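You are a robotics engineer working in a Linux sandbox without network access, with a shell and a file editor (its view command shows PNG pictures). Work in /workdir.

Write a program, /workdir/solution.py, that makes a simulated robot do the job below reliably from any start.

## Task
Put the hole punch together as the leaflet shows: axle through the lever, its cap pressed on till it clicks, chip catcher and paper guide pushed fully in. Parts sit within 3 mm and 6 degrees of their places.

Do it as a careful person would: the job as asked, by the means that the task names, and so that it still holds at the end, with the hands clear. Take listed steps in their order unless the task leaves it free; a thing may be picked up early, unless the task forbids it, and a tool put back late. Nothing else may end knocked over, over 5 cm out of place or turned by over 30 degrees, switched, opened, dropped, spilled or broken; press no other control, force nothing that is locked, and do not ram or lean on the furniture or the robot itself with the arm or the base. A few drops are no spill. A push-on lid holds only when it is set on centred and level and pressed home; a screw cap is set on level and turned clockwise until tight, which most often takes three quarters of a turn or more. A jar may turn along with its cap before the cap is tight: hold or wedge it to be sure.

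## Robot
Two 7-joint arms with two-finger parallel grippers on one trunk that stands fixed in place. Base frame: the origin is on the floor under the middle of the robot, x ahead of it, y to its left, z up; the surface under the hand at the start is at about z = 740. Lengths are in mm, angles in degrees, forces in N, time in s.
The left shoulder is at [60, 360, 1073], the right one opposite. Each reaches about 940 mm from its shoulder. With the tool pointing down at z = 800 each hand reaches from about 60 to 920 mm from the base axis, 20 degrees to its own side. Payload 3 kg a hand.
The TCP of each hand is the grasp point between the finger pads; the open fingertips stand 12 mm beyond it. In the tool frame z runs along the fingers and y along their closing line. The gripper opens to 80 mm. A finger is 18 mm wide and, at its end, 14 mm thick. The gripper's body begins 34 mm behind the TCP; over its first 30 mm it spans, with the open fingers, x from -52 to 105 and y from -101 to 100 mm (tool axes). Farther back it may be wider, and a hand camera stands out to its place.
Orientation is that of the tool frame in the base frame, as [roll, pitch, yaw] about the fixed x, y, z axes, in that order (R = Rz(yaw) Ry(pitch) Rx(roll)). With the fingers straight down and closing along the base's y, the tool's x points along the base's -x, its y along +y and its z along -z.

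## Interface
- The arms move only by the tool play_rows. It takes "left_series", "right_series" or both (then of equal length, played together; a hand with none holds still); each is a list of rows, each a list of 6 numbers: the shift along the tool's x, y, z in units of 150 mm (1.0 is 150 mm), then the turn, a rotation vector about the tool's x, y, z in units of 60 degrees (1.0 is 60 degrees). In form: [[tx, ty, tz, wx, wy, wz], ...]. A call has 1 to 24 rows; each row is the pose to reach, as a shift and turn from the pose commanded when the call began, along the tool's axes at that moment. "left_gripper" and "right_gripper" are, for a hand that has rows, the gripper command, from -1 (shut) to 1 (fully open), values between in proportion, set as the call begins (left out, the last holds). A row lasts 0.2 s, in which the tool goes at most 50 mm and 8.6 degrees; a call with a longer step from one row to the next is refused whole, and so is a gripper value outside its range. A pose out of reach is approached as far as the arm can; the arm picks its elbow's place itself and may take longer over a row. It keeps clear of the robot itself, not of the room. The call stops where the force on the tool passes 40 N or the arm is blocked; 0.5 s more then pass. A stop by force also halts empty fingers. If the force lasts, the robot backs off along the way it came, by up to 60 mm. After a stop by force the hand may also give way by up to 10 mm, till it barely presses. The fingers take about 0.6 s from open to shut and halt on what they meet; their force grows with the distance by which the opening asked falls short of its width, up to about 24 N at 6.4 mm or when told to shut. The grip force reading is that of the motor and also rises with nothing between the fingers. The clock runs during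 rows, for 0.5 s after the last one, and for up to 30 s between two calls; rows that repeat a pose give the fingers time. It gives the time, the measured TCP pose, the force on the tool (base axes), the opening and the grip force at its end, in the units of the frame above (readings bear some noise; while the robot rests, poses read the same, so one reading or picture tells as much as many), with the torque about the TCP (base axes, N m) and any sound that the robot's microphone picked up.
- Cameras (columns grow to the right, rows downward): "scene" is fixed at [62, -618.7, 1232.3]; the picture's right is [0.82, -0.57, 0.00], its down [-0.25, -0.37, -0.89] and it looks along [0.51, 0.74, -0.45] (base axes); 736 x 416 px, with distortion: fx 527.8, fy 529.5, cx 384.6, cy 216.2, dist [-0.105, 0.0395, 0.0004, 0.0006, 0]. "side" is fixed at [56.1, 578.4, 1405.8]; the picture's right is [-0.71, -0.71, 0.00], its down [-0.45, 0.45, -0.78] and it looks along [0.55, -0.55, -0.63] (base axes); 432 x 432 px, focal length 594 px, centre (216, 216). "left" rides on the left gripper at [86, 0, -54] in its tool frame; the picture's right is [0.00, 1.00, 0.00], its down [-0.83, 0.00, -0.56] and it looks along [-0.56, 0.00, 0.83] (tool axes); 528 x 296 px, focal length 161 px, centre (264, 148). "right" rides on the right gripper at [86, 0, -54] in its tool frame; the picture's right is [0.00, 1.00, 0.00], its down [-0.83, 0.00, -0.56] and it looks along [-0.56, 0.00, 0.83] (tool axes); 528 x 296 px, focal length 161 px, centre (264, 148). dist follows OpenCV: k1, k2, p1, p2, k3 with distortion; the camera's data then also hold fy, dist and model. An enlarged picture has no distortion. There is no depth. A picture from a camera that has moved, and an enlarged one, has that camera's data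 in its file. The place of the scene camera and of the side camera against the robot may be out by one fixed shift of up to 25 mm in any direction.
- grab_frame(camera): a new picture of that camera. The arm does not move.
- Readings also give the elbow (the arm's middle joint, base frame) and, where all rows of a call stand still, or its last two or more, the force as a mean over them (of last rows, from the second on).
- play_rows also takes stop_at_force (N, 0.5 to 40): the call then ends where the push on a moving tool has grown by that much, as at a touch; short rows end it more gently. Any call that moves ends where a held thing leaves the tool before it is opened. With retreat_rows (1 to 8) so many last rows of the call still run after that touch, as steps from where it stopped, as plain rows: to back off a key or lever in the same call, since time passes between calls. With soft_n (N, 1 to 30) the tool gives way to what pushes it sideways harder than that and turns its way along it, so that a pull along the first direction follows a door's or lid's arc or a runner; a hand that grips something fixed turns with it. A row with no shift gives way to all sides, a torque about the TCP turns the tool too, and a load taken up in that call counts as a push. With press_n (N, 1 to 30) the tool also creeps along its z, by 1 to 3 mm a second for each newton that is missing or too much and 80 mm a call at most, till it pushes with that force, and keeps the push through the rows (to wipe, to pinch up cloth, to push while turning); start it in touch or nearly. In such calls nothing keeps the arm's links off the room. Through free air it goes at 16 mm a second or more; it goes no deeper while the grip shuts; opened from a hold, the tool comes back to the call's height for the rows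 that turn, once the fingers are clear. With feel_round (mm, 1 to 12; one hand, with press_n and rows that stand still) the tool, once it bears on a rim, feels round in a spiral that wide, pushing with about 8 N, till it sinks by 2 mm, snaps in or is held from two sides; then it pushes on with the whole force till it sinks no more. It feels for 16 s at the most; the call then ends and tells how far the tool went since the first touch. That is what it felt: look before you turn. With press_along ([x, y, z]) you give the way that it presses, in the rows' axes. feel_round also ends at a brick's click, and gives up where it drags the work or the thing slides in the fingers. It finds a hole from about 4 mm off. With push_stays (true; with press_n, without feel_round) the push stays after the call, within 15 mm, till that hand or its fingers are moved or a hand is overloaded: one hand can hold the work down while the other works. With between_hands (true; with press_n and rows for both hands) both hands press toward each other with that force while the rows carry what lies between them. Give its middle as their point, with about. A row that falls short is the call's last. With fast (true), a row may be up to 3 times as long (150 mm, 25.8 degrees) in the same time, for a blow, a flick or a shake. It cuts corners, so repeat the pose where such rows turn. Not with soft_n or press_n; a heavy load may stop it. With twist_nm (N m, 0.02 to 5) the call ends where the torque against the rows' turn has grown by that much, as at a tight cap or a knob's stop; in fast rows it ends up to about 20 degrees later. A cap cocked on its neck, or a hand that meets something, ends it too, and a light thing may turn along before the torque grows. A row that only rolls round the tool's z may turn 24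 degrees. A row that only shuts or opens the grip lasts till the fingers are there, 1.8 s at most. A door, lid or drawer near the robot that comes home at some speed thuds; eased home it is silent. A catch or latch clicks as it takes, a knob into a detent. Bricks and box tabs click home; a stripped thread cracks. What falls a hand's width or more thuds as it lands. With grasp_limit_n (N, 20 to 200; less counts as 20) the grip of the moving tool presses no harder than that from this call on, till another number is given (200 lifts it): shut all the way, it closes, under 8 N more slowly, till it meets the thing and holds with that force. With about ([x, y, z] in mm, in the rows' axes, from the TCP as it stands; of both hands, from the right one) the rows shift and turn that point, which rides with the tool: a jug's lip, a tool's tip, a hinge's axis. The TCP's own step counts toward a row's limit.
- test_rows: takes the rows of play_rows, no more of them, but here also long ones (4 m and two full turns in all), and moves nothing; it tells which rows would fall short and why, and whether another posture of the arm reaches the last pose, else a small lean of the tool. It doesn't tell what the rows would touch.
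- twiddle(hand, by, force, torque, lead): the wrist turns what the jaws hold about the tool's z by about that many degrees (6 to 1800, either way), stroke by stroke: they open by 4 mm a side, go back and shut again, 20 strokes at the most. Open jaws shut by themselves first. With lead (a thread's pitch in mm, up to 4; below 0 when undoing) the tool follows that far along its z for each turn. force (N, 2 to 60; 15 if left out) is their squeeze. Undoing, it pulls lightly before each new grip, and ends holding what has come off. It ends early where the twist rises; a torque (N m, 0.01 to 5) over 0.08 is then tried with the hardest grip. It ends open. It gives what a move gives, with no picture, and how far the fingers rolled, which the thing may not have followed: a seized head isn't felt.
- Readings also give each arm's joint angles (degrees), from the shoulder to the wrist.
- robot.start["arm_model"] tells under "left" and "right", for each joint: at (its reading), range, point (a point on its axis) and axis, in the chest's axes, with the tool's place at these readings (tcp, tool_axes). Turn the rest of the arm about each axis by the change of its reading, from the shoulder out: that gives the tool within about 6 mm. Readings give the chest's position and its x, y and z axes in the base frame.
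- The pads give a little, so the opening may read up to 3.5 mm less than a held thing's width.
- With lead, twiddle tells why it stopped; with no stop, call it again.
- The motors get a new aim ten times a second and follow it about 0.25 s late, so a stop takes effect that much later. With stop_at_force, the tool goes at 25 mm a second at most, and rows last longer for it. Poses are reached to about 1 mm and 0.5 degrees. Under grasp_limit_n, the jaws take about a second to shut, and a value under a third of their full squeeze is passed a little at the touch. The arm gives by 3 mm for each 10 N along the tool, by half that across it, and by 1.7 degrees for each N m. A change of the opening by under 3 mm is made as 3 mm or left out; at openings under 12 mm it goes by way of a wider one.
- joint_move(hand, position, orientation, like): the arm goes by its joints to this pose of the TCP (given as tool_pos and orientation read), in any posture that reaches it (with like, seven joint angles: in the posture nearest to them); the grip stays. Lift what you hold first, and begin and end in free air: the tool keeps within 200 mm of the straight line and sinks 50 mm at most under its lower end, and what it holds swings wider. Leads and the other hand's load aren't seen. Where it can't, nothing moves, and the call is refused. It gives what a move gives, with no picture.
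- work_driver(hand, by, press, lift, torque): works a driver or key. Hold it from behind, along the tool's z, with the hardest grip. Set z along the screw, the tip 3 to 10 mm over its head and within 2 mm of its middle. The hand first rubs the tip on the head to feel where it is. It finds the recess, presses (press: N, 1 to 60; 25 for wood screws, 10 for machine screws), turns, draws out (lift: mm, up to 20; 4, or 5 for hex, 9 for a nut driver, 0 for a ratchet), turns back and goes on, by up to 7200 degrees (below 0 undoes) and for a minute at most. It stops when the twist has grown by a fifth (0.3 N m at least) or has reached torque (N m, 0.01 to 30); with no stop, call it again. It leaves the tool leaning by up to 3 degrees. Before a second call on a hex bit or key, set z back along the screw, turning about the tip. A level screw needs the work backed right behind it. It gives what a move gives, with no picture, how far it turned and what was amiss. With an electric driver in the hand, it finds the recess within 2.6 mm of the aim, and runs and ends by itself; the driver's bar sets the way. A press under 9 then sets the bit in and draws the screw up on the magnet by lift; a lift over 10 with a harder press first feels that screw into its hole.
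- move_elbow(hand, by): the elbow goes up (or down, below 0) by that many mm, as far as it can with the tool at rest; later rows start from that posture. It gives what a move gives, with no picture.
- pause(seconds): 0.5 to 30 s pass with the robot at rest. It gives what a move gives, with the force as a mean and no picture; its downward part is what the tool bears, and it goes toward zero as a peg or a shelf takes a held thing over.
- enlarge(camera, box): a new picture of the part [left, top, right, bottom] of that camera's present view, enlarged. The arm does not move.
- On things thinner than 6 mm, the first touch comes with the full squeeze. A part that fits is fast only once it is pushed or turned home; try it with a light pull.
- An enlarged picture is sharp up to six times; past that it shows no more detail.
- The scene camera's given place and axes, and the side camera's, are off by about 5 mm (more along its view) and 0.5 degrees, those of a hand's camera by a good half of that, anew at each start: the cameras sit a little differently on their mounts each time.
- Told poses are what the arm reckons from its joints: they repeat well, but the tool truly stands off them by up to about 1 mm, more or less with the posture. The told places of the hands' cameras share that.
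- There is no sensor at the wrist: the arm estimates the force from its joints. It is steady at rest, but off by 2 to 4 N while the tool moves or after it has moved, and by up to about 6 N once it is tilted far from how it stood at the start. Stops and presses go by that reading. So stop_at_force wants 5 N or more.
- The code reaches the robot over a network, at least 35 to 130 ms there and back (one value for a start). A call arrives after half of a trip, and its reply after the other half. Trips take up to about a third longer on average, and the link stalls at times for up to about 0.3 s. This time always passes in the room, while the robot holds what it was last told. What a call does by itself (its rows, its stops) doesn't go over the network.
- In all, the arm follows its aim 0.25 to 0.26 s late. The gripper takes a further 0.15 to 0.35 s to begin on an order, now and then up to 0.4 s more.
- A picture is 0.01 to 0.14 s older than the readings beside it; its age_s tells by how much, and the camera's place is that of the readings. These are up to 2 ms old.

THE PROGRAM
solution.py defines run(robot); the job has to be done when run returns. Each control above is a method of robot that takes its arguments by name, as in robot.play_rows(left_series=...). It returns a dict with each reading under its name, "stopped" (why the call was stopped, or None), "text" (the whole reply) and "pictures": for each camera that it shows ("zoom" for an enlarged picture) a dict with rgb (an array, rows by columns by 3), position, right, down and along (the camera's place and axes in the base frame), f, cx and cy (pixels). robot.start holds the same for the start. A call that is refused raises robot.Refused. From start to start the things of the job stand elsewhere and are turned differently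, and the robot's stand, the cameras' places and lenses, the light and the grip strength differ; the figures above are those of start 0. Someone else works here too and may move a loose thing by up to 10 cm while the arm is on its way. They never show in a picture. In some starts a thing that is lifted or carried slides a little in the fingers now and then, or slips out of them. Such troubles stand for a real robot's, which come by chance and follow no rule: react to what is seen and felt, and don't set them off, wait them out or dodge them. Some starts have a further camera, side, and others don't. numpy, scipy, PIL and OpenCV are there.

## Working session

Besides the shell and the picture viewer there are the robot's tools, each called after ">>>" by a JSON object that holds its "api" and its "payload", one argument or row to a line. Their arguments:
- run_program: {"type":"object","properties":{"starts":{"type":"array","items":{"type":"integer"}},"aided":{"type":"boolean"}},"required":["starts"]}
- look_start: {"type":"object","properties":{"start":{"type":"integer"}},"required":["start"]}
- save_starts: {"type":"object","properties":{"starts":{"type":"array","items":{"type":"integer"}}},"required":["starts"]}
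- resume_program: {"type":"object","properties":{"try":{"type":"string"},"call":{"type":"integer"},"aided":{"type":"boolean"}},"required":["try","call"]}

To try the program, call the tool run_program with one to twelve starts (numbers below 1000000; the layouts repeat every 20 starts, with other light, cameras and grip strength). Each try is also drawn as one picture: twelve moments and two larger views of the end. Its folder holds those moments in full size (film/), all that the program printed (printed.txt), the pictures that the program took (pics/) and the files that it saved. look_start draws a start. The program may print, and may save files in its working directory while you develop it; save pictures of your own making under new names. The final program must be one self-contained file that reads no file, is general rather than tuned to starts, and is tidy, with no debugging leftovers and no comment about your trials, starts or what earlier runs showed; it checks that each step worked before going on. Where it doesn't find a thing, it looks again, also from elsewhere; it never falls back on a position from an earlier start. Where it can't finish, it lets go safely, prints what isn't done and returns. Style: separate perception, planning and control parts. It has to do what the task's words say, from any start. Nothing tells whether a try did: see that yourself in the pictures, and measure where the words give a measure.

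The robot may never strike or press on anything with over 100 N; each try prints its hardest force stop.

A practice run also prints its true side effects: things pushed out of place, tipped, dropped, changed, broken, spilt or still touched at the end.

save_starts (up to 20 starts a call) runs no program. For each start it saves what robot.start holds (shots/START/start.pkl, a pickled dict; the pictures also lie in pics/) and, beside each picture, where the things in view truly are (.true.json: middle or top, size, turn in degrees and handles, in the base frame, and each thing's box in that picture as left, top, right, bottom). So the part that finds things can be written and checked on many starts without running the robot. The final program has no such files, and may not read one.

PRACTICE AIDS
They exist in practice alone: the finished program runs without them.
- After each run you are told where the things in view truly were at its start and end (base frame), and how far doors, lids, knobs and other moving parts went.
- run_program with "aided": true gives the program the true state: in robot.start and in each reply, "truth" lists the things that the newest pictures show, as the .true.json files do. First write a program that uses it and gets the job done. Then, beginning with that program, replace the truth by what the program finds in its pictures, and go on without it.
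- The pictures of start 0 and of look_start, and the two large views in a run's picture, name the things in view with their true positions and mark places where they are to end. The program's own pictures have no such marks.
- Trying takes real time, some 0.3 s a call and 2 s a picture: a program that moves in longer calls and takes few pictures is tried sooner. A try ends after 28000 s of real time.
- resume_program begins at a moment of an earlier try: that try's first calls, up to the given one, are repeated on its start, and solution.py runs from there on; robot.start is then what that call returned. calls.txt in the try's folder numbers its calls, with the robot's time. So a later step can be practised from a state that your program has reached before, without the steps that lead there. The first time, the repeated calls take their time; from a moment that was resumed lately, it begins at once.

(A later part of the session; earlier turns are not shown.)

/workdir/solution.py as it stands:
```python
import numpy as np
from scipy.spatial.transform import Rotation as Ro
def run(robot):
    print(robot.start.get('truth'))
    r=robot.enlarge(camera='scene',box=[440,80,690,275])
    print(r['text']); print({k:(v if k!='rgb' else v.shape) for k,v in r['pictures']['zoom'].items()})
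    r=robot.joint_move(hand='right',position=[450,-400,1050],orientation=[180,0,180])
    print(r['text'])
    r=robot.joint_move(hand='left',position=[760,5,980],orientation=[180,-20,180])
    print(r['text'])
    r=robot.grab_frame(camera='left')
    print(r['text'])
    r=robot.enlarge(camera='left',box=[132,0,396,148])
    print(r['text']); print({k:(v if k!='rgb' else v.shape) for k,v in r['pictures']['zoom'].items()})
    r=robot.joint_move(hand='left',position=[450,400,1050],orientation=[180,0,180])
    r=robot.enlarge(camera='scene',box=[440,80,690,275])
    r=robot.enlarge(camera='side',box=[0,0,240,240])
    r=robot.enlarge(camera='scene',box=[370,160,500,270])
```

>>> {"api": "run_program", "payload": {
  "starts": [0],
  "aided": true
}}

```text
start 0: the program crashed; ended at 1 s after 3 calls; force stops 0; side effects: none; picture: runs/003_start0/film.png
truly, at the start (base frame, mm): return spring middle [458.0, 116.0, 750.0], turned 160.0 degrees; punch pin middle [652.0, 136.0, 754.0], turned 15.0 degrees; return spring middle [654.0, -55.0, 758.0], turned 86.0 degrees; punch pin middle [536.0, -151.0, 754.0], turned 166.0 degrees; punch lever middle [660.0, 237.0, 771.0], turned -180.0 degrees; lever axle middle [704.0, -141.0, 766.0], turned -180.0 degrees; chip catcher middle [424.0, -195.0, 758.0], turned -166.0 degrees; paper guide middle [475.0, 296.0, 763.0], turned 10.0 degrees; axle cap middle [579.0, -219.0, 761.0], turned 146.0 degrees; punch frame middle [630.0, 35.0, 795.0], turned -90.0 degrees; punch kit board middle [600.0, 35.0, 754.0], turned -90.0 degrees; hole punch leaflet middle [889.0, 4.0, 873.0], turned -87.0 degrees; teal t-shirt middle [562.0, 477.0, 784.0], its own corners (two of the hem, then the upper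 outer ends) [[570.0, 383.0, 743.0], [544.0, 487.0, 742.0], [691.0, 397.0, 752.0], [503.0, 408.0, 741.0]], the middle of its top edge [594.0, 587.0, 744.0], 12% lying open
truly, at the end (base frame, mm): return spring middle [458.0, 116.0, 750.0], turned 160.0 degrees; punch pin middle [652.0, 136.0, 754.0], turned 15.0 degrees; return spring middle [654.0, -55.0, 758.0], turned 86.0 degrees; punch pin middle [536.0, -151.0, 754.0], turned 166.0 degrees; punch lever middle [660.0, 237.0, 771.0], turned -180.0 degrees; lever axle middle [704.0, -141.0, 766.0], turned -180.0 degrees; chip catcher middle [424.0, -195.0, 758.0], turned -166.0 degrees; paper guide middle [475.0, 296.0, 763.0], turned 10.0 degrees; axle cap middle [579.0, -219.0, 761.0], turned 146.0 degrees; punch frame middle [630.0, 35.0, 795.0], turned -90.0 degrees; punch kit board middle [600.0, 35.0, 754.0], turned -90.0 degrees; hole punch leaflet middle [889.0, 4.0, 873.0], turned -87.0 degrees; teal t-shirt middle [562.0, 477.0, 784.0], its own corners (two of the hem, then the upper outer ends) [[570.0, 383.0, 743.0], [544.0, 487.0, 742.0], [691.0, 397.0, 752.0], [503.0, 408.0, 741.0]], the middle of its top edge [594.0, 587.0, 744.0], 12% lying open
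79.0, -219.0, 761.0], 'size': [18.0, 18.0, 18.0], 'yaw': 146.0, 'tilt': 96, 'foot_top_z': [750.0, 772.0]}, {'name': 'punch frame', 'centre': [630.0, 35.0, 795.0], 'size': [122.0, 150.0, 94.0], 'yaw': -90.0, 'tilt': 0, 'foot_top_z': [748.0, 842.0]}, {'name': 'punch kit board', 'centre': [600.0, 35.0, 754.0], 'size': [580.0, 260.0, 28.0], 'yaw': -90.0, 'tilt': 0, 'foot_top_z': [740.0, 768.0]}, {'name': 'hole punch leaflet', 'centre': [889.0, 4.0, 873.0], 'size': [420.0, 193.0, 265.0], 'yaw': -87.0, 'tilt': 0, 'foot_top_z': [740.0, 1005.0]}, {'name': 'teal t-shirt', 'centre': [562.0, 477.0, 784.0], 'corners': [[486.0, 540.0, 801.0], [491.0, 387.0, 743.0], [710.0, 413.0, 747.0], [663.0, 562.0, 742.0]], 'top_z': 884.0, 'own_corners': [[570.0, 383.0, 743.0], [544.0, 487.0, 742.0], [691.0, 397.0, 752.0], [503.0, 408.0, 741.0]], 'lies_open': 0.12, 'neck': [594.0, 587.0, 744.0]}]
2.06 times; it has an f, cx and cy of its own
{'position': array([  62. , -618.7, 1232.3]), 'right': array([ 0.823, -0.568,  0.   ]), 'down': array([-0.2543, -0.3684, -0.8942]), 'along': array([ 0.5079,  0.736 , -0.4476]), 'f': 1088.6, 'cx': -16.5, 'cy': 291.1, 'age_s': 0.03, 'rgb': (416, 736, 3)}
t: 1.3
left_tool_pos: [651.8, 205.9, 1031.3]
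left_orientation: [-180.0, 0.0, -180.0]
left_force: [0.9, 1.2, -0.8]
left_ft_torque: [-0.03, 0.07, 0.07]
left_gripper_width: 80.1
left_finger_force: 0.1
left_joint angles: [9.7, 12.9, 5.2, 107.7, -1.4, 59.4, 15.4]
left_elbow: [207.2, 327.1, 1362.9]
right_tool_pos: [449.7, -400.3, 1049.6]
right_orientation: [179.9, 0.0, -179.9]
right_force: [1.8, 1.3, -1.3]
right_ft_torque: [-0.12, 0.19, -0.07]
right_gripper_width: 80.1
right_finger_force: 0.0
right_joint angles: [0.2, -26.1, -5.9, 148.4, -2.9, 57.6, -3.6]
right_elbow: [-5.9, -369.0, 1393.0]
chest position: [0.2, -0.0, 1073.1]
chest axes: [[1.0, -0.0001, 0.0], [0.0001, 1.0, 0.0001], [0.0, -0.0001, 1.0]]
Traceback (most recent call last):
  File "solution.py", line 9, in run
    r=robot.joint_move(hand='left',position=[760,5,980],orientation=[180,-20,180])
Refused: it found no way there; nothing moved
```

```bash
cd /workdir; ls -R runs/003_start0; cat runs/003_start0/calls.txt
```

```text
runs/003_start0:
calls.txt
film
film.png
pics
printed.txt
solution.py

runs/003_start0/film:
00_0s.png
01_0s.png
02_0s.png
03_0s.png
04_0s.png
05_0s.png
06_1s.png
07_1s.png
08_1s.png
09_1s.png
10_1s.png
11_1s.png

runs/003_start0/pics:
000_left.json
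000_left.png
000_right.json
000_right.png
000_scene.json
000_scene.png
000_side.json
000_side.png
001_zoom.json
001_zoom.png
1 0.1 s enlarge
2 1.3 s joint_move
```

View /workdir/runs/003_start0/film.png

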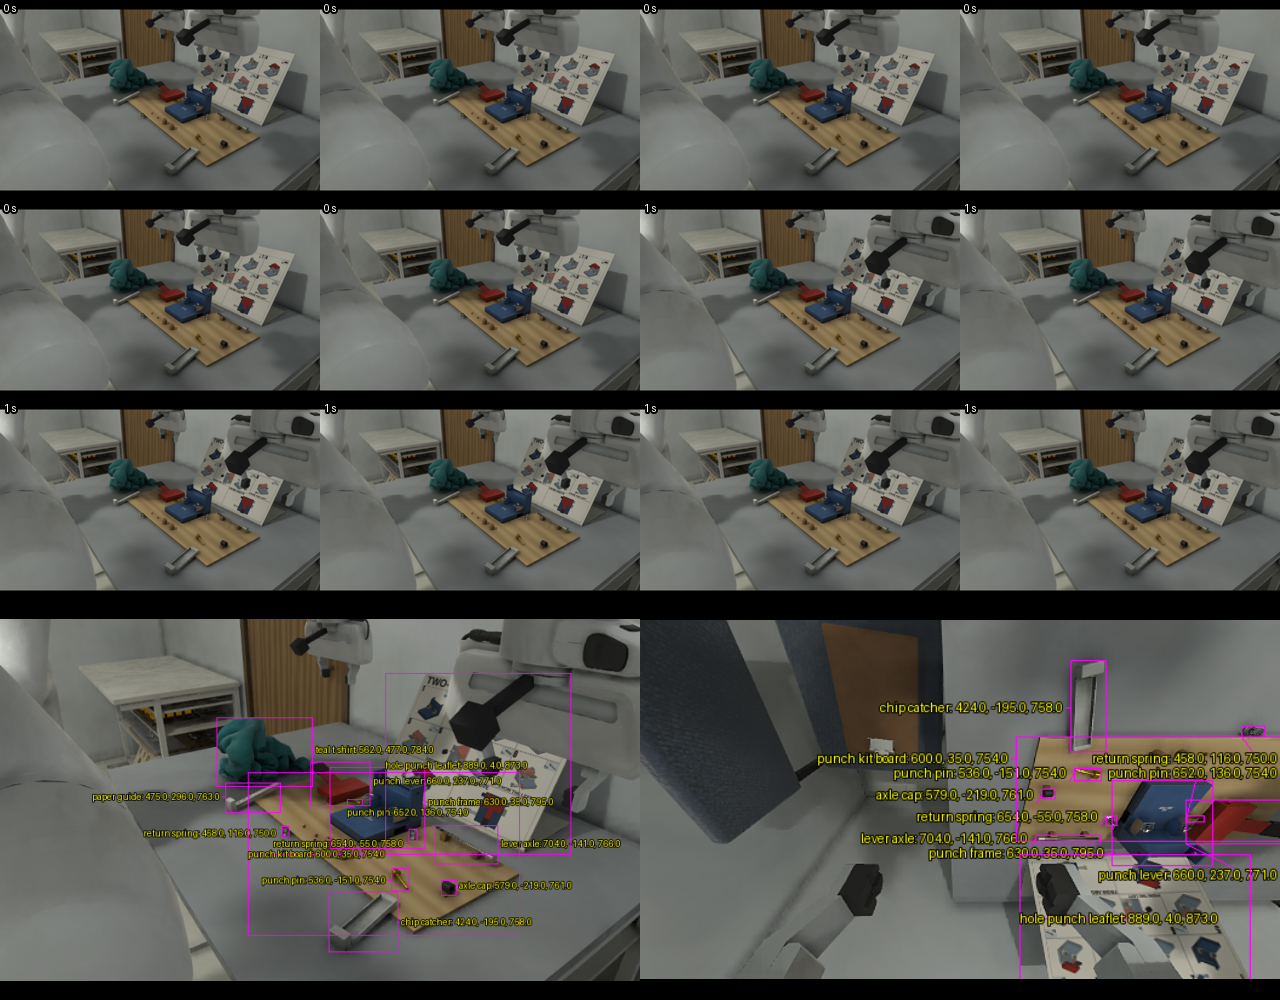

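```bash
mkdir -p /workdir/dev && cd /workdir/dev; cat > base0.py <<'E'
import numpy as np, cv2, pickle
from scipy.spatial.transform import Rotation as Ro
def RPY(o): return Ro.from_euler('xyz',o,degrees=True).as_matrix()
def rot(axis,deg):
    a=np.array(axis,float); return Ro.from_rotvec(a/np.linalg.norm(a)*np.radians(deg)).as_matrix()
DOWN=np.array([[-1.,0,0],[0,1,0],[0,0,-1]])
def down(yaw=0,tilt=0):
    # tilt>0: fingers point away from the camera side
    return rot([0,0,1],yaw)@rot([0,1,0],-tilt)@DOWN
class Arm:
    def __init__(s,robot,hand):
        s.r=robot;s.h=hand;s.last=robot.start;s.sync(robot.start)
    def sync(s,r):
        s.last=r;s.p=np.array(r[s.h+'_tool_pos'],float);s.R=RPY(r[s.h+'_orientation'])
    def go(s,p=None,R=None,step=40,astep=8,grip=None,hold=0,**kw):
        p=s.p if p is None else np.array(p,float);R=s.R if R is None else R
        while True:
            d=s.R.T@(p-s.p);w=Ro.from_matrix(s.R.T@R).as_rotvec(degrees=True)
            n=max(1,int(np.ceil(max(np.linalg.norm(d)/step,np.linalg.norm(w)/astep))))
            m=min(n,24)
            rows=[list(d*i/n/150)+list(w*i/n/60) for i in range(1,m+1)]
            if m==n: rows+= [rows[-1]]*min(hold,24-m)
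            a={s.h+'_series':[[float(x) for x in q] for q in rows]}
            if grip is not None:a[s.h+'_gripper']=grip/40-1
            r=s.r.play_rows(**a,**kw);s.last=r
            if r['stopped']: s.sync(r);print('STOP',r['stopped']);return r
            s.p=s.p+s.R@d*m/n;s.R=s.R@Ro.from_rotvec(w*m/n,degrees=True).as_matrix()
            if m==n:return r
    def jm(s,p,R,**kw):
        r=s.r.joint_move(hand=s.h,position=[float(x) for x in p],orientation=[float(x) for x in Ro.from_matrix(R).as_euler('xyz',degrees=True)],**kw)
        s.sync(r);return r
def proj(c,P):
    d=np.atleast_2d(P)-c['position'];z=d@c['along']
    return np.stack([c['cx']+c['f']*(d@c['right'])/z,c['cy']+c['f']*(d@c['down'])/z],1)
E
cat base0.py > ../solution.py; cat >> ../solution.py <<'E'
def run(robot):
    L=Arm(robot,'left');Rr=Arm(robot,'right')
    Rr.go([450,-400,1050],down())
    r=L.go([690,5,1000],down(0,20))
    print(r['text']); print(r['pictures'].keys())
    for b in ([132,0,396,148],[132,74,396,222],[150,40,264,104],[264,40,378,104],[150,90,264,154],[264,90,378,154],[207,0,321,64]):
        r=robot.enlarge(camera='left',box=b)
        print(r['text']); print({k:(v if k!='rgb' else v.shape) for k,v in r['pictures']['zoom'].items()})
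    L.go([450,400,1050],down())
    r=robot.enlarge(camera='scene',box=[440,80,690,275])
    r=robot.enlarge(camera='side',box=[0,0,240,240])
    r=robot.enlarge(camera='scene',box=[370,160,500,270])
E
```

```text
(no output)
```

>>> {"api": "run_program", "payload": {
  "starts": [0]
}}

```text
start 0: the program ran to its end; ended at 7 s after 13 calls; force stops 0; side effects: none; picture: runs/004_start0/film.png
truly, at the start (base frame, mm): return spring middle [458.0, 116.0, 750.0], turned 160.0 degrees; punch pin middle [652.0, 136.0, 754.0], turned 15.0 degrees; return spring middle [654.0, -55.0, 758.0], turned 86.0 degrees; punch pin middle [536.0, -151.0, 754.0], turned 166.0 degrees; punch lever middle [660.0, 237.0, 771.0], turned -180.0 degrees; lever axle middle [704.0, -141.0, 766.0], turned -180.0 degrees; chip catcher middle [424.0, -195.0, 758.0], turned -166.0 degrees; paper guide middle [475.0, 296.0, 763.0], turned 10.0 degrees; axle cap middle [579.0, -219.0, 761.0], turned 146.0 degrees; punch frame middle [630.0, 35.0, 795.0], turned -90.0 degrees; punch kit board middle [600.0, 35.0, 754.0], turned -90.0 degrees; hole punch leaflet middle [889.0, 4.0, 873.0], turned -87.0 degrees; teal t-shirt middle [562.0, 477.0, 784.0], its own corners (two of the hem, then the upper outer ends) [[570.0, 383.0, 743.0], [544.0, 487.0, 742.0], [691.0, 397.0, 752.0], [503.0, 408.0, 741.0]], the middle of its top edge [594.0, 587.0, 744.0], 12% lying open
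truly, at the end (base frame, mm): return spring middle [458.0, 116.0, 750.0], turned 160.0 degrees; punch pin middle [652.0, 136.0, 754.0], turned 15.0 degrees; return spring middle [654.0, -55.0, 758.0], turned 86.0 degrees; punch pin middle [536.0, -151.0, 754.0], turned 166.0 degrees; punch lever middle [660.0, 237.0, 771.0], turned -180.0 degrees; lever axle middle [704.0, -141.0, 766.0], turned -180.0 degrees; chip catcher middle [424.0, -195.0, 758.0], turned -166.0 degrees; paper guide middle [475.0, 296.0, 763.0], turned 10.0 degrees; axle cap middle [579.0, -219.0, 761.0], turned 146.0 degrees; teal t-shirt middle [562.0, 477.0, 784.0], its own corners (two of the hem, then the upper outer ends) [[570.0, 383.0, 743.0], [544.0, 487.0, 742.0], [691.0, 397.0, 752.0], [503.0, 408.0, 741.0]], the middle of its top edge [594.0, 587.0, 744.0], 12% lying open
.1]
right_gripper_width: 80.1
right_finger_force: 0.0
right_joint angles: [0.3, -26.2, -5.8, 148.4, -3.2, 57.7, -3.4]
right_elbow: [-5.9, -369.0, 1393.1]
left joints allow a turn about the tool's z of: [270.0, -110.0]
chest position: [0.2, 0.3, 1073.1]
chest axes: [[1.0, -0.0001, 0.0], [0.0001, 1.0, -0.0002], [0.0, 0.0002, 1.0]]
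dict_keys([])
2.00 times; it has an f, cx and cy of its own
{'position': array([ 590.1,    5. , 1021.1]), 'right': array([ 1.9e-03,  1.0e+00, -4.0e-04]), 'down': array([ 5.844e-01, -7.000e-04,  8.115e-01]), 'along': array([ 0.8115, -0.0018, -0.5844]), 'f': 321.9, 'cx': 264.0, 'cy': 296.0, 'age_s': 0.046, 'rgb': (296, 528, 3)}
2.00 times; it has an f, cx and cy of its own
{'position': array([ 590.,    5., 1021.]), 'right': array([ 0.0025,  1.    , -0.001 ]), 'down': array([ 5.843e-01, -6.000e-04,  8.116e-01]), 'along': array([ 0.8116, -0.0026, -0.5843]), 'f': 321.9, 'cx': 264.0, 'cy': 148.0, 'age_s': 0.046, 'rgb': (296, 528, 3)}
4.62 times; it has an f, cx and cy of its own
{'position': array([ 590.1,    5.4, 1020.8]), 'right': array([ 0.0024,  1.    , -0.001 ]), 'down': array([ 5.844e-01, -6.000e-04,  8.115e-01]), 'along': array([ 0.8115, -0.0026, -0.5844]), 'f': 744.4, 'cx': 527.6, 'cy': 499.5, 'age_s': 0.046, 'rgb': (296, 528, 3)}
4.62 times; it has an f, cx and cy of its own
{'position': array([ 590. ,    5.6, 1020.8]), 'right': array([ 0.0024,  1.    , -0.0012]), 'down': array([ 5.844e-01, -5.000e-04,  8.115e-01]), 'along': array([ 0.8115, -0.0027, -0.5844]), 'f': 744.4, 'cx': 0.4, 'cy': 499.5, 'age_s': 0.047, 'rgb': (296, 528, 3)}
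4.62 times; it has an f, cx and cy of its own
{'position': array([ 590.2,    5.6, 1021.1]), 'right': array([ 0.0021,  1.    , -0.0018]), 'down': array([5.839e-01, 2.000e-04, 8.119e-01]), 'along': array([ 0.8119, -0.0028, -0.5839]), 'f': 744.4, 'cx': 527.6, 'cy': 268.2, 'age_s': 0.023, 'rgb': (296, 528, 3)}
4.62 times; it has an f, cx and cy of its own
{'position': array([ 590.3,    5.5, 1021.1]), 'right': array([ 0.002 ,  1.    , -0.0016]), 'down': array([5.840e-01, 1.000e-04, 8.118e-01]), 'along': array([ 0.8118, -0.0026, -0.584 ]), 'f': 744.4, 'cx': 0.4, 'cy': 268.2, 'age_s': 0.047, 'rgb': (296, 528, 3)}
4.62 times; it has an f, cx and cy of its own
{'position': array([ 590.2,    5.4, 1021. ]), 'right': array([ 0.0021,  1.    , -0.0015]), 'down': array([0.5842, 0.    , 0.8116]), 'along': array([ 0.8116, -0.0026, -0.5842]), 'f': 744.4, 'cx': 264.0, 'cy': 684.5, 'age_s': 0.037, 'rgb': (296, 528, 3)}
```

```bash
cd /workdir; ls runs/004_start0/pics; cat > dev/mont.py <<'E'
import sys,cv2,numpy as np
def mont(files,out,cols=2,scale=1.0):
    ims=[cv2.imread(f) if isinstance(f,str) else f for f in files]
    ims=[cv2.resize(i,None,fx=scale,fy=scale,interpolation=cv2.INTER_CUBIC) for i in ims]
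    h=max(i.shape[0] for i in ims);w=max(i.shape[1] for i in ims)
    rows=(len(ims)+cols-1)//cols
    M=np.zeros((rows*h,cols*w,3),np.uint8)
    for k,i in enumerate(ims): M[k//cols*h:k//cols*h+i.shape[0],k%cols*w:k%cols*w+i.shape[1]]=i
    cv2.imwrite(out,M)
if __name__=='__main__':
    mont(sys.argv[4:],sys.argv[1],int(sys.argv[2]),float(sys.argv[3]))
E
python3 dev/mont.py /tmp/m.png 2 1.4 $(ls runs/004_start0/pics/*zoom.png | head -7)
```

```text
000_left.json
000_left.png
000_right.json
000_right.png
000_scene.json
000_scene.png
000_side.json
000_side.png
003_zoom.json
003_zoom.png
004_zoom.json
004_zoom.png
005_zoom.json
005_zoom.png
006_zoom.json
006_zoom.png
007_zoom.json
007_zoom.png
008_zoom.json
008_zoom.png
009_zoom.json
009_zoom.png
012_zoom.json
012_zoom.png
013_zoom.json
013_zoom.png
014_zoom.json
014_zoom.png
```

View /tmp/m.png

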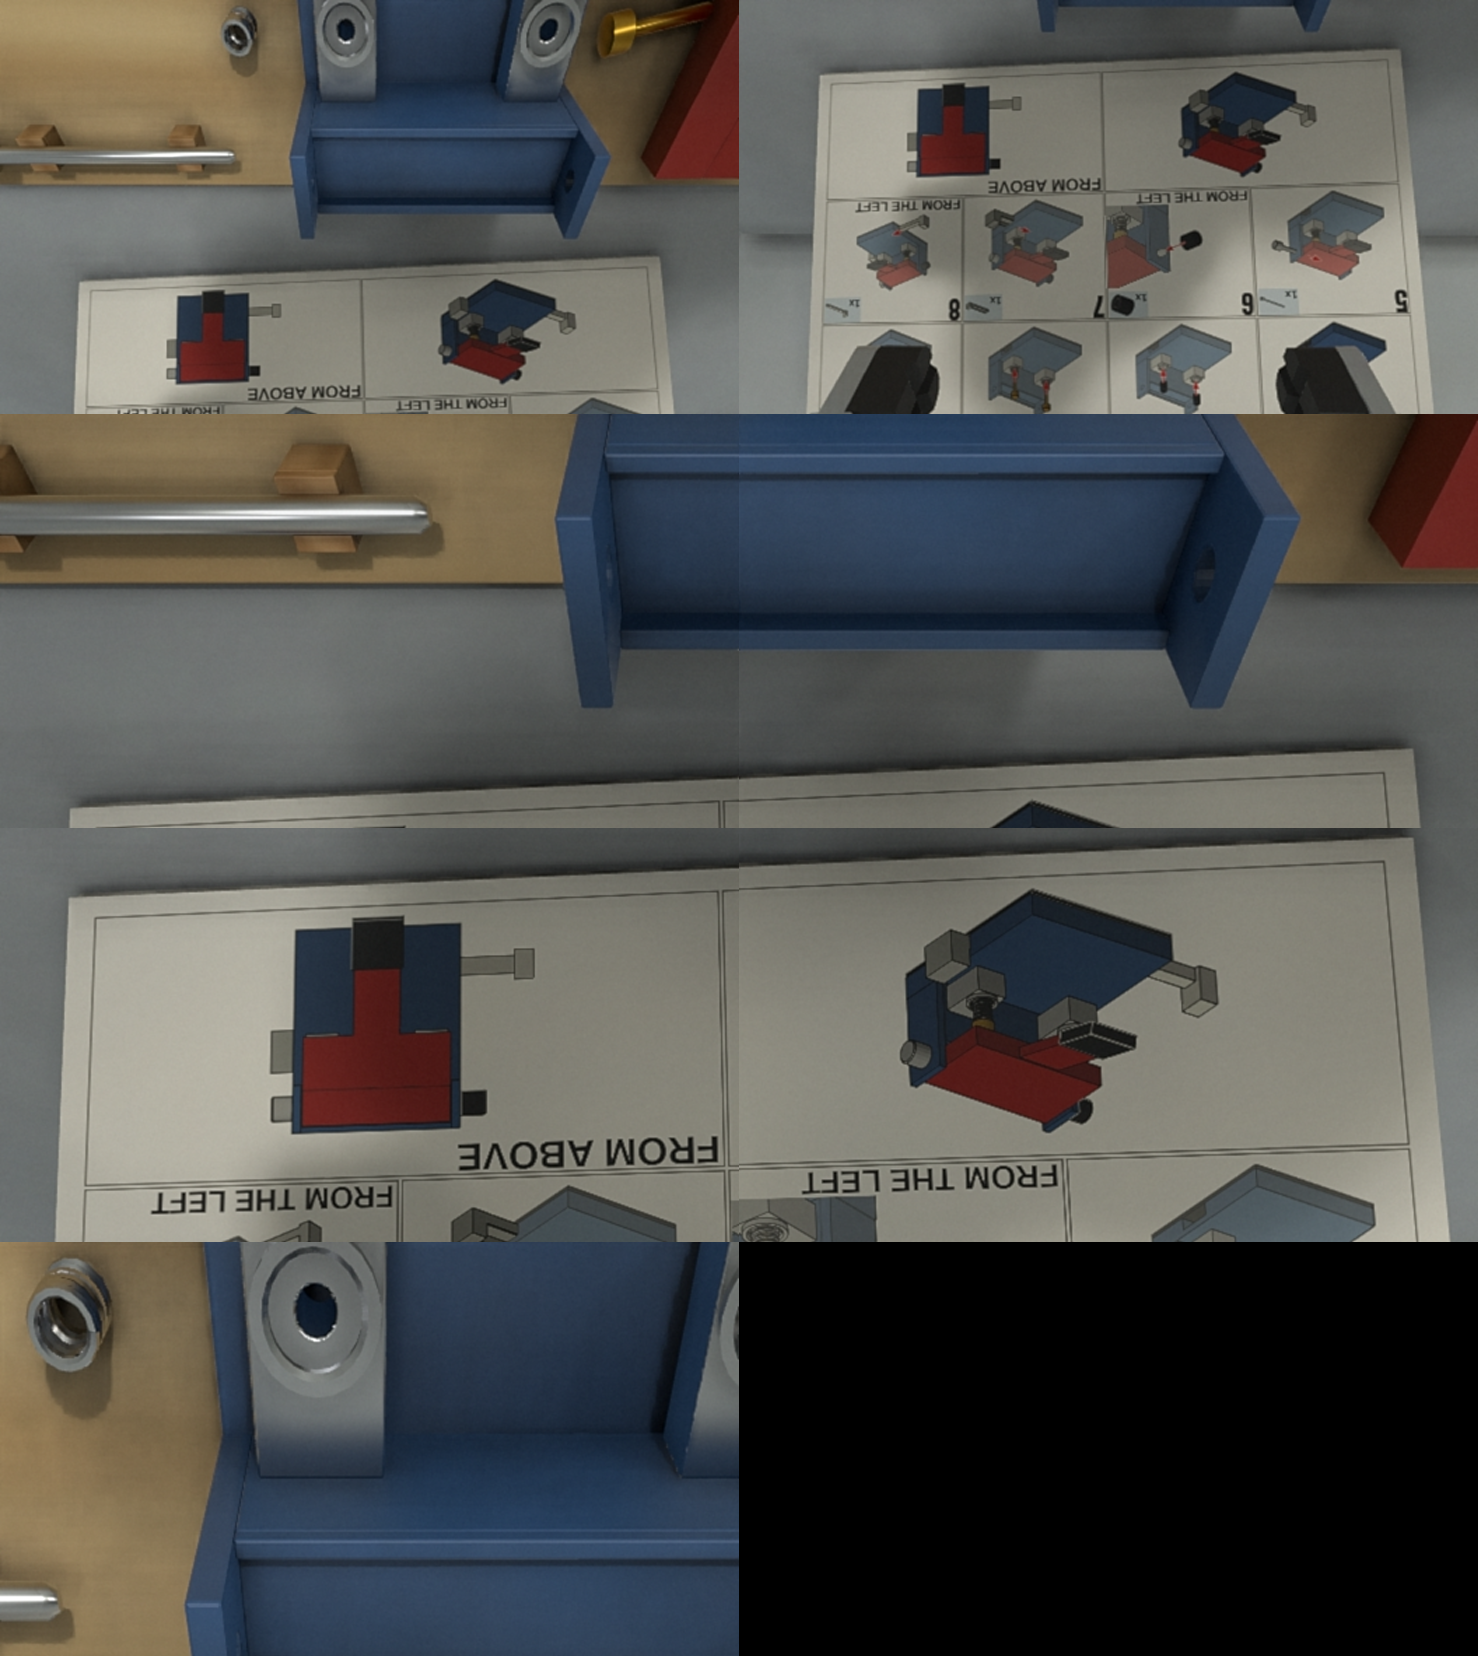

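```bash
cd /workdir/dev; cat >> base0.py <<'E'
def camof(arm):
    R=arm.R
    return dict(position=arm.p+R@[86,0,-54],right=R@[0,1.,0],down=R@[-0.8273,0,-0.5618],along=R@[-0.5618,0,0.8273],f=161.,cx=264.,cy=148.)
def zoom(arm,P,z=6):
    u,v=proj(camof(arm),np.array(P,float))[0]
    w,h=264/z,148/z
    u=np.clip(u,w,528-w);v=np.clip(v,h,296-h)
    return arm.r.enlarge(camera=arm.h,box=[int(round(x)) for x in(u-w,v-h,u+w,v+h)])['pictures']['zoom']
def view(P,dist,az,el):
    """TCP pose whose camera looks at P from `dist`, heading az, looking down by el"""
    R=down(az,55.8-el)
    al=R@[-0.5618,0,0.8273]
    return np.array(P,float)-al*dist-R@[86,0,-54],R
E
cat base0.py > ../solution.py; cat >> ../solution.py <<'E'
def run(robot):
    L=Arm(robot,'left');Rr=Arm(robot,'right')
    Rr.go([450,-400,1050],down())
    r=L.go([730,5,1100],down(0,20),hold=2)
    c=camof(L)
    for v0 in (60,100,140):
      for u0 in (160,230,300):
        robot.enlarge(camera='left',box=[u0,v0,u0+88,v0+49])
    L.go([450,400,1050],down())
E
```

```text
(no output)
```

>>> {"api": "run_program", "payload": {
  "starts": [0]
}}

```text
start 0: the program ran to its end; ended at 8 s after 12 calls; force stops 0; side effects: none; picture: runs/005_start0/film.png
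truly, at the start (base frame, mm): return spring middle [458.0, 116.0, 750.0], turned 160.0 degrees; punch pin middle [652.0, 136.0, 754.0], turned 15.0 degrees; return spring middle [654.0, -55.0, 758.0], turned 86.0 degrees; punch pin middle [536.0, -151.0, 754.0], turned 166.0 degrees; punch lever middle [660.0, 237.0, 771.0], turned -180.0 degrees; lever axle middle [704.0, -141.0, 766.0], turned -180.0 degrees; chip catcher middle [424.0, -195.0, 758.0], turned -166.0 degrees; paper guide middle [475.0, 296.0, 763.0], turned 10.0 degrees; axle cap middle [579.0, -219.0, 761.0], turned 146.0 degrees; punch frame middle [630.0, 35.0, 795.0], turned -90.0 degrees; punch kit board middle [600.0, 35.0, 754.0], turned -90.0 degrees; hole punch leaflet middle [889.0, 4.0, 873.0], turned -87.0 degrees; teal t-shirt middle [562.0, 477.0, 784.0], its own corners (two of the hem, then the upper outer ends) [[570.0, 383.0, 743.0], [544.0, 487.0, 742.0], [691.0, 397.0, 752.0], [503.0, 408.0, 741.0]], the middle of its top edge [594.0, 587.0, 744.0], 12% lying open
truly, at the end (base frame, mm): return spring middle [458.0, 116.0, 750.0], turned 160.0 degrees; punch pin middle [652.0, 136.0, 754.0], turned 15.0 degrees; return spring middle [654.0, -55.0, 758.0], turned 86.0 degrees; punch pin middle [536.0, -151.0, 754.0], turned 166.0 degrees; punch lever middle [660.0, 237.0, 771.0], turned -180.0 degrees; lever axle middle [704.0, -141.0, 766.0], turned -180.0 degrees; chip catcher middle [424.0, -195.0, 758.0], turned -166.0 degrees; paper guide middle [475.0, 296.0, 763.0], turned 10.0 degrees; axle cap middle [579.0, -219.0, 761.0], turned 146.0 degrees; teal t-shirt middle [562.0, 477.0, 784.0], its own corners (two of the hem, then the upper outer ends) [[570.0,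 383.0, 743.0], [544.0, 487.0, 742.0], [691.0, 397.0, 752.0], [503.0, 408.0, 741.0]], the middle of its top edge [594.0, 587.0, 744.0], 12% lying open
```

```bash
cd /workdir; cat > dev/cam.py <<'E'
import json,cv2,numpy as np,glob
def load(f):
    c=json.load(open(f[:-4]+'.json'))
    for k in('position','right','down','along'):c[k]=np.array(c[k],float)
    c['rgb']=cv2.imread(f)[:,:,::-1].copy();return c
def proj(c,P):
    d=np.atleast_2d(P)-c['position'];z=d@c['along']
    return np.stack([c['cx']+c['f']*(d@c['right'])/z,c['cy']+c['f']*(d@c['down'])/z],1)
def ray(c,u,v):
    d=c['along']+c['right']*(u-c['cx'])/c['f']+c['down']*(v-c['cy'])/c['f'];return d/np.linalg.norm(d)
def hit(c,u,v,ax,val):
    d=ray(c,u,v);return c['position']+d*(val-c['position'][ax])/d[ax]
E
python3 - <<'E'
import sys;sys.path.insert(0,'dev')
from cam import *
cs=[load(f) for f in sorted(glob.glob('runs/005_start0/pics/*zoom.png'))]
S=6
M=np.zeros((296*S,528*S,3),np.uint8)
for c in cs:
    k=161*S/c['f']
    A=np.array([[k,0,264*S-c['cx']*k],[0,k,148*S-c['cy']*k]])
    w=cv2.warpAffine(c['rgb'],A,(528*S,296*S));m=cv2.erode(cv2.warpAffine(np.full((296,528),255,np.uint8),A,(528*S,296*S)),np.ones((3,3)))>250
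    M[m]=w[m]
M=M[60*S:190*S,160*S:388*S][::-1,::-1,::-1]
cv2.imwrite('/tmp/m.png',cv2.resize(np.clip(M*1.35,0,255).astype(np.uint8),None,fx=1.3,fy=1.3,interpolation=cv2.INTER_CUBIC))
E
```

```text
(no output)
```

View /tmp/m.png

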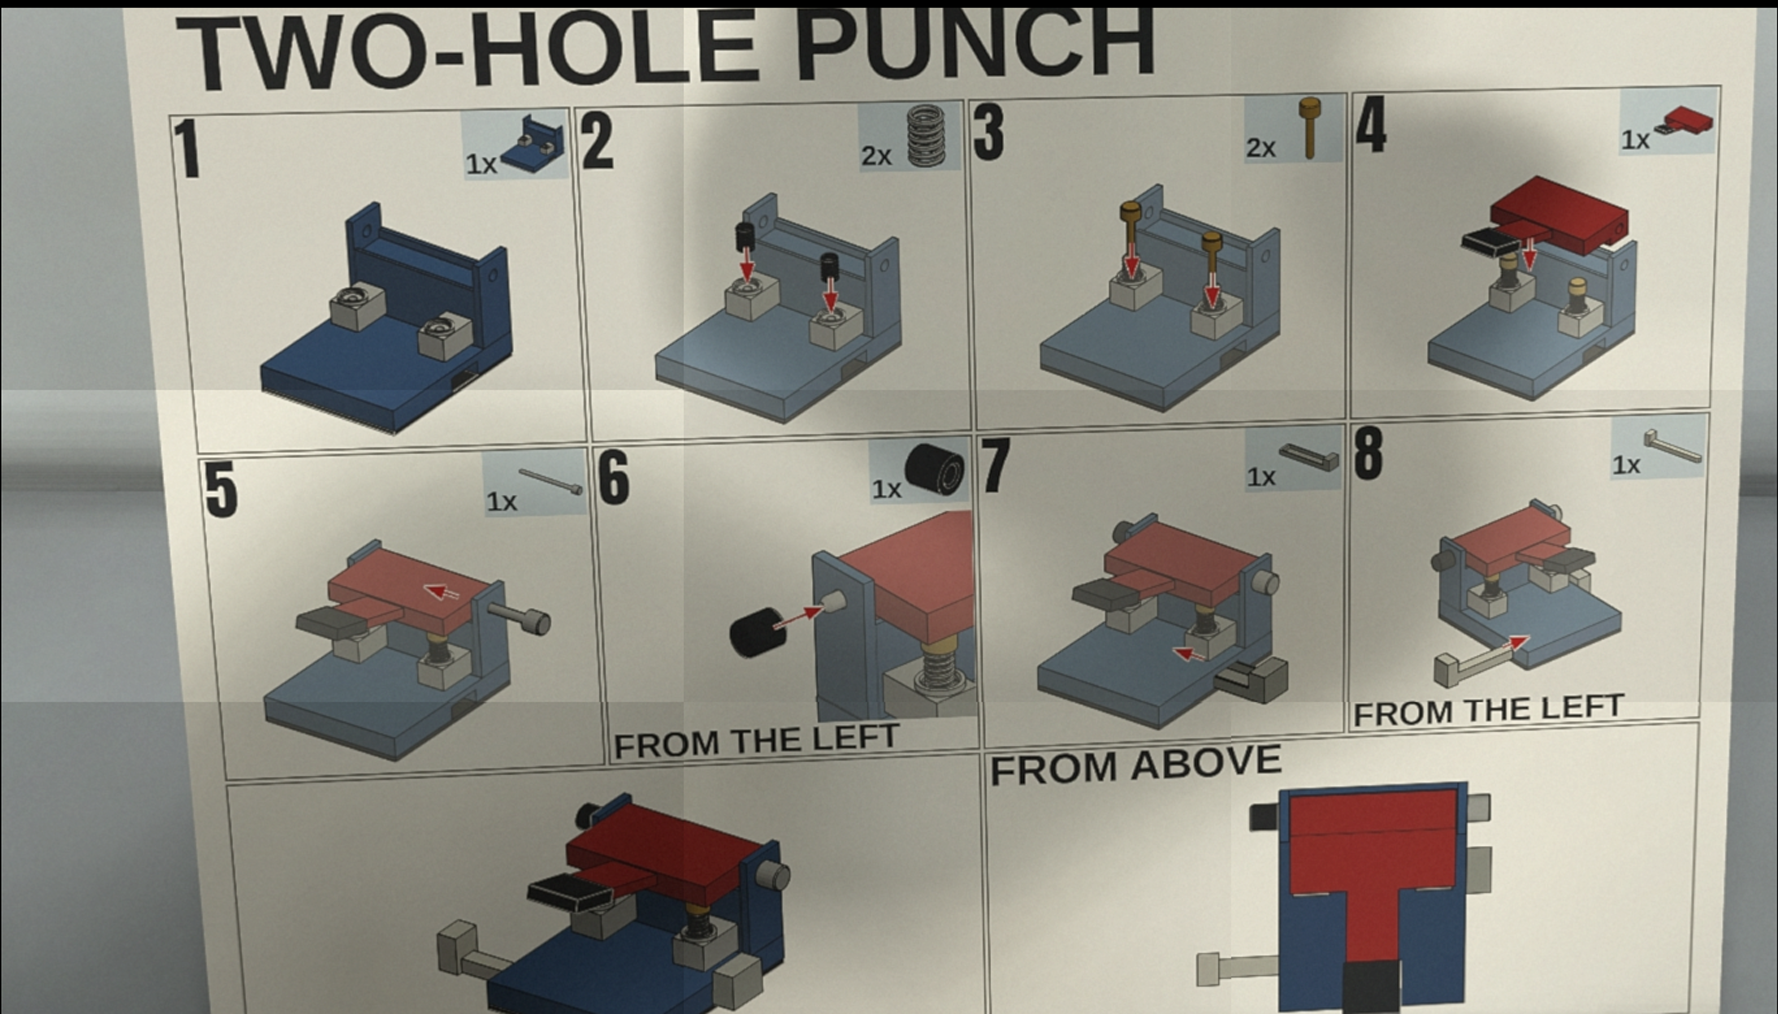

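```bash
cd /workdir/dev; cat base0.py > ../solution.py; cat >> ../solution.py <<'E'
def run(robot):
    L=Arm(robot,'left');Rr=Arm(robot,'right')
    L.go([450,400,1050],down())
    def look(A,P,d,az,el,z):
        p,R=view(P,d,az,el)
        print(A.h,P,az,el,np.round(p))
        A.go([A.p[0],A.p[1],max(A.p[2],980)]);A.go([p[0],p[1],max(p[2],980)],R);r=A.go(p,R,hold=3)
        print('  at',r[A.h+'_tool_pos'],r[A.h+'_joint angles'])
        zoom(A,P,z)
    look(Rr,[640,35,790],260,0,50,2.5)
    look(Rr,[640,35,790],260,0,80,2.5)
    look(Rr,[640,-26,790],260,90,30,2.5)
    zoom(Rr,[650,-26,760],6);zoom(Rr,[690,-26,820],6)
    look(Rr,[536,-151,754],200,0,70,6)
    look(Rr,[579,-219,761],200,0,70,6)
    look(Rr,[579,-219,761],200,90,35,6)
    look(Rr,[704,-141,761],200,0,70,3)
    look(Rr,[704,-141,761],200,0,35,3)
    look(Rr,[424,-195,758],200,90,80,3)
    look(Rr,[424,-195,758],220,90,35,3)
    Rr.go([450,-400,1050],down())
    look(L,[640,96,790],290,-90,35,2.5)
    zoom(L,[580,96,760],6);zoom(L,[690,96,820],6)
    look(L,[660,237,771],230,0,80,2.5)
    look(L,[660,237,771],230,0,30,2.5)
    look(L,[660,237,771],230,-90,40,2.5)
    look(L,[475,296,763],200,-90,80,3)
    look(L,[475,296,763],220,-90,35,3)
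    look(L,[458,116,750],200,0,35,6)
    L.go([450,400,1050],down())
E
```

```text
(no output)
```

>>> {"api": "run_program", "payload": {
  "starts": [0]
}}

```text
start 0: the program ran to its end; ended at 103 s after 75 calls; force stops 0; side effects: none; picture: runs/006_start0/film.png
truly, at the start (base frame, mm): return spring middle [458.0, 116.0, 750.0], turned 160.0 degrees; punch pin middle [652.0, 136.0, 754.0], turned 15.0 degrees; return spring middle [654.0, -55.0, 758.0], turned 86.0 degrees; punch pin middle [536.0, -151.0, 754.0], turned 166.0 degrees; punch lever middle [660.0, 237.0, 771.0], turned -180.0 degrees; lever axle middle [704.0, -141.0, 766.0], turned -180.0 degrees; chip catcher middle [424.0, -195.0, 758.0], turned -166.0 degrees; paper guide middle [475.0, 296.0, 763.0], turned 10.0 degrees; axle cap middle [579.0, -219.0, 761.0], turned 146.0 degrees; punch frame middle [630.0, 35.0, 795.0], turned -90.0 degrees; punch kit board middle [600.0, 35.0, 754.0], turned -90.0 degrees; hole punch leaflet middle [889.0, 4.0, 873.0], turned -87.0 degrees; teal t-shirt middle [562.0, 477.0, 784.0], its own corners (two of the hem, then the upper outer ends) [[570.0, 383.0, 743.0], [544.0, 487.0, 742.0], [691.0, 397.0, 752.0], [503.0, 408.0, 741.0]], the middle of its top edge [594.0, 587.0, 744.0], 12% lying open
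truly, at the end (base frame, mm): return spring middle [458.0, 116.0, 750.0], turned 160.0 degrees; punch pin middle [652.0, 136.0, 754.0], turned 15.0 degrees; return spring middle [654.0, -55.0, 758.0], turned 86.0 degrees; punch pin middle [536.0, -151.0, 754.0], turned 166.0 degrees; punch lever middle [660.0, 237.0, 771.0], turned -180.0 degrees; lever axle middle [704.0, -141.0, 766.0], turned -180.0 degrees; chip catcher middle [424.0, -195.0, 758.0], turned -166.0 degrees; paper guide middle [475.0, 296.0, 763.0], turned 10.0 degrees; axle cap middle [579.0, -219.0, 761.0], turned 146.0 degrees; teal t-shirt middle [562.0, 477.0, 784.0], its own corners (two of the hem, then the upper outer ends) [[570.0, 383.0, 743.0], [544.0, 487.0, 742.0], [691.0, 397.0, 752.0], [503.0, 408.0, 741.0]], the middle of its top edge [594.0, 587.0, 744.0], 12% lying open
right [640, 35, 790] 0 50 [564.  35. 944.]
  at [563.7, 35.1, 944.1] [22.1, 22.9, 17.9, 109.4, -14.5, 45.1, 48.1]
right [640, 35, 790] 0 80 [651.  35. 962.]
  at [650.9, 35.0, 962.2] [21.4, 56.7, 18.8, 46.9, -2.2, 98.1, 34.8]
right [640, -26, 790] 90 30 [ 640. -150.  909.]
  at [639.6, -149.9, 909.0] [-23.3, 28.1, 40.8, 117.8, 12.3, 34.8, -86.6]
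right [536, -151, 754] 0 70 [ 538. -151.  869.]
  at [537.1, -150.9, 868.8] [-4.1, 21.6, 26.8, 123.0, -5.7, 50.9, 26.3]
right [579, -219, 761] 0 70 [ 581. -219.  876.]
  at [580.2, -219.3, 876.0] [-10.0, 23.4, 25.0, 118.4, -7.6, 54.5, 19.6]
right [579, -219, 761] 90 35 [ 579. -283.  856.]
  at [579.0, -283.3, 855.8] [-24.7, 19.6, 29.3, 132.9, 22.9, 30.5, -106.9]
right [704, -141, 761] 0 70 [ 706. -141.  876.]
  at [705.7, -141.5, 875.6] [6.2, 45.4, 15.4, 79.3, -6.7, 70.2, 21.7]
right [704, -141, 761] 0 35 [ 640. -141.  856.]
  at [639.9, -141.2, 856.0] [13.7, 26.4, 4.6, 123.1, -37.2, 13.4, 52.6]
right [424, -195, 758] 90 80 [ 424. -173.  870.]
  at [424.3, -173.4, 871.4] [9.3, 5.8, 23.8, 144.4, -30.7, 48.5, -32.5]
right [424, -195, 758] 90 35 [ 424. -276.  864.]
  at [424.0, -276.1, 864.4] [22.4, -3.3, -11.8, 159.6, 47.0, 27.5, -122.2]
left [640, 96, 790] -90 35 [640. 234. 936.]
  at [640.0, 233.8, 936.4] [14.7, 16.9, -6.9, 118.4, 32.1, 46.2, -104.6]
left [660, 237, 771] 0 80 [676. 237. 913.]
  at [675.9, 236.9, 913.3] [25.2, 40.3, -20.0, 82.7, 15.7, 83.8, 1.6]
left [660, 237, 771] 0 30 [562. 237. 875.]
  at [561.4, 237.0, 875.0] [40.4, 14.7, -32.6, 145.6, -43.3, -4.9, 54.5]
left [660, 237, 771] -90 40 [660. 316. 890.]
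  at [660.4, 316.0, 890.7] [27.0, 26.1, -27.4, 114.3, 38.3, 48.2, -115.5]
left [475, 296, 763] -90 80 [475. 274. 875.]
  at [474.5, 274.3, 875.3] [43.8, 5.0, -25.9, 145.7, -32.1, 42.2, -45.9]
left [475, 296, 763] -90 35 [475. 377. 869.]
  at [474.9, 376.5, 869.8] [89.6, -16.1, -100.1, 151.6, 9.2, 29.8, -108.5]
left [458, 116, 750] 0 35 [394. 116. 845.]
  at [393.9, 115.7, 844.6] [-33.6, 13.6, 62.6, 152.9, -86.6, 21.1, 109.0]
```

```bash
cd /workdir; ls runs/006_start0/pics/*zoom.png | xargs -n1 basename | tr '\n' ' '; python3 dev/mont.py /tmp/m.png 3 1.2 $(ls runs/006_start0/pics/*zoom.png | head -12);  python3 dev/mont.py /tmp/m2.png 3 1.2 $(ls runs/006_start0/pics/*zoom.png | tail -n +13)
```

```text
006_zoom.png 011_zoom.png 016_zoom.png 017_zoom.png 018_zoom.png 023_zoom.png 027_zoom.png 032_zoom.png 038_zoom.png 042_zoom.png 048_zoom.png 053_zoom.png 059_zoom.png 060_zoom.png 061_zoom.png 066_zoom.png 071_zoom.png 076_zoom.png 080_zoom.png 085_zoom.png 090_zoom.png 
```

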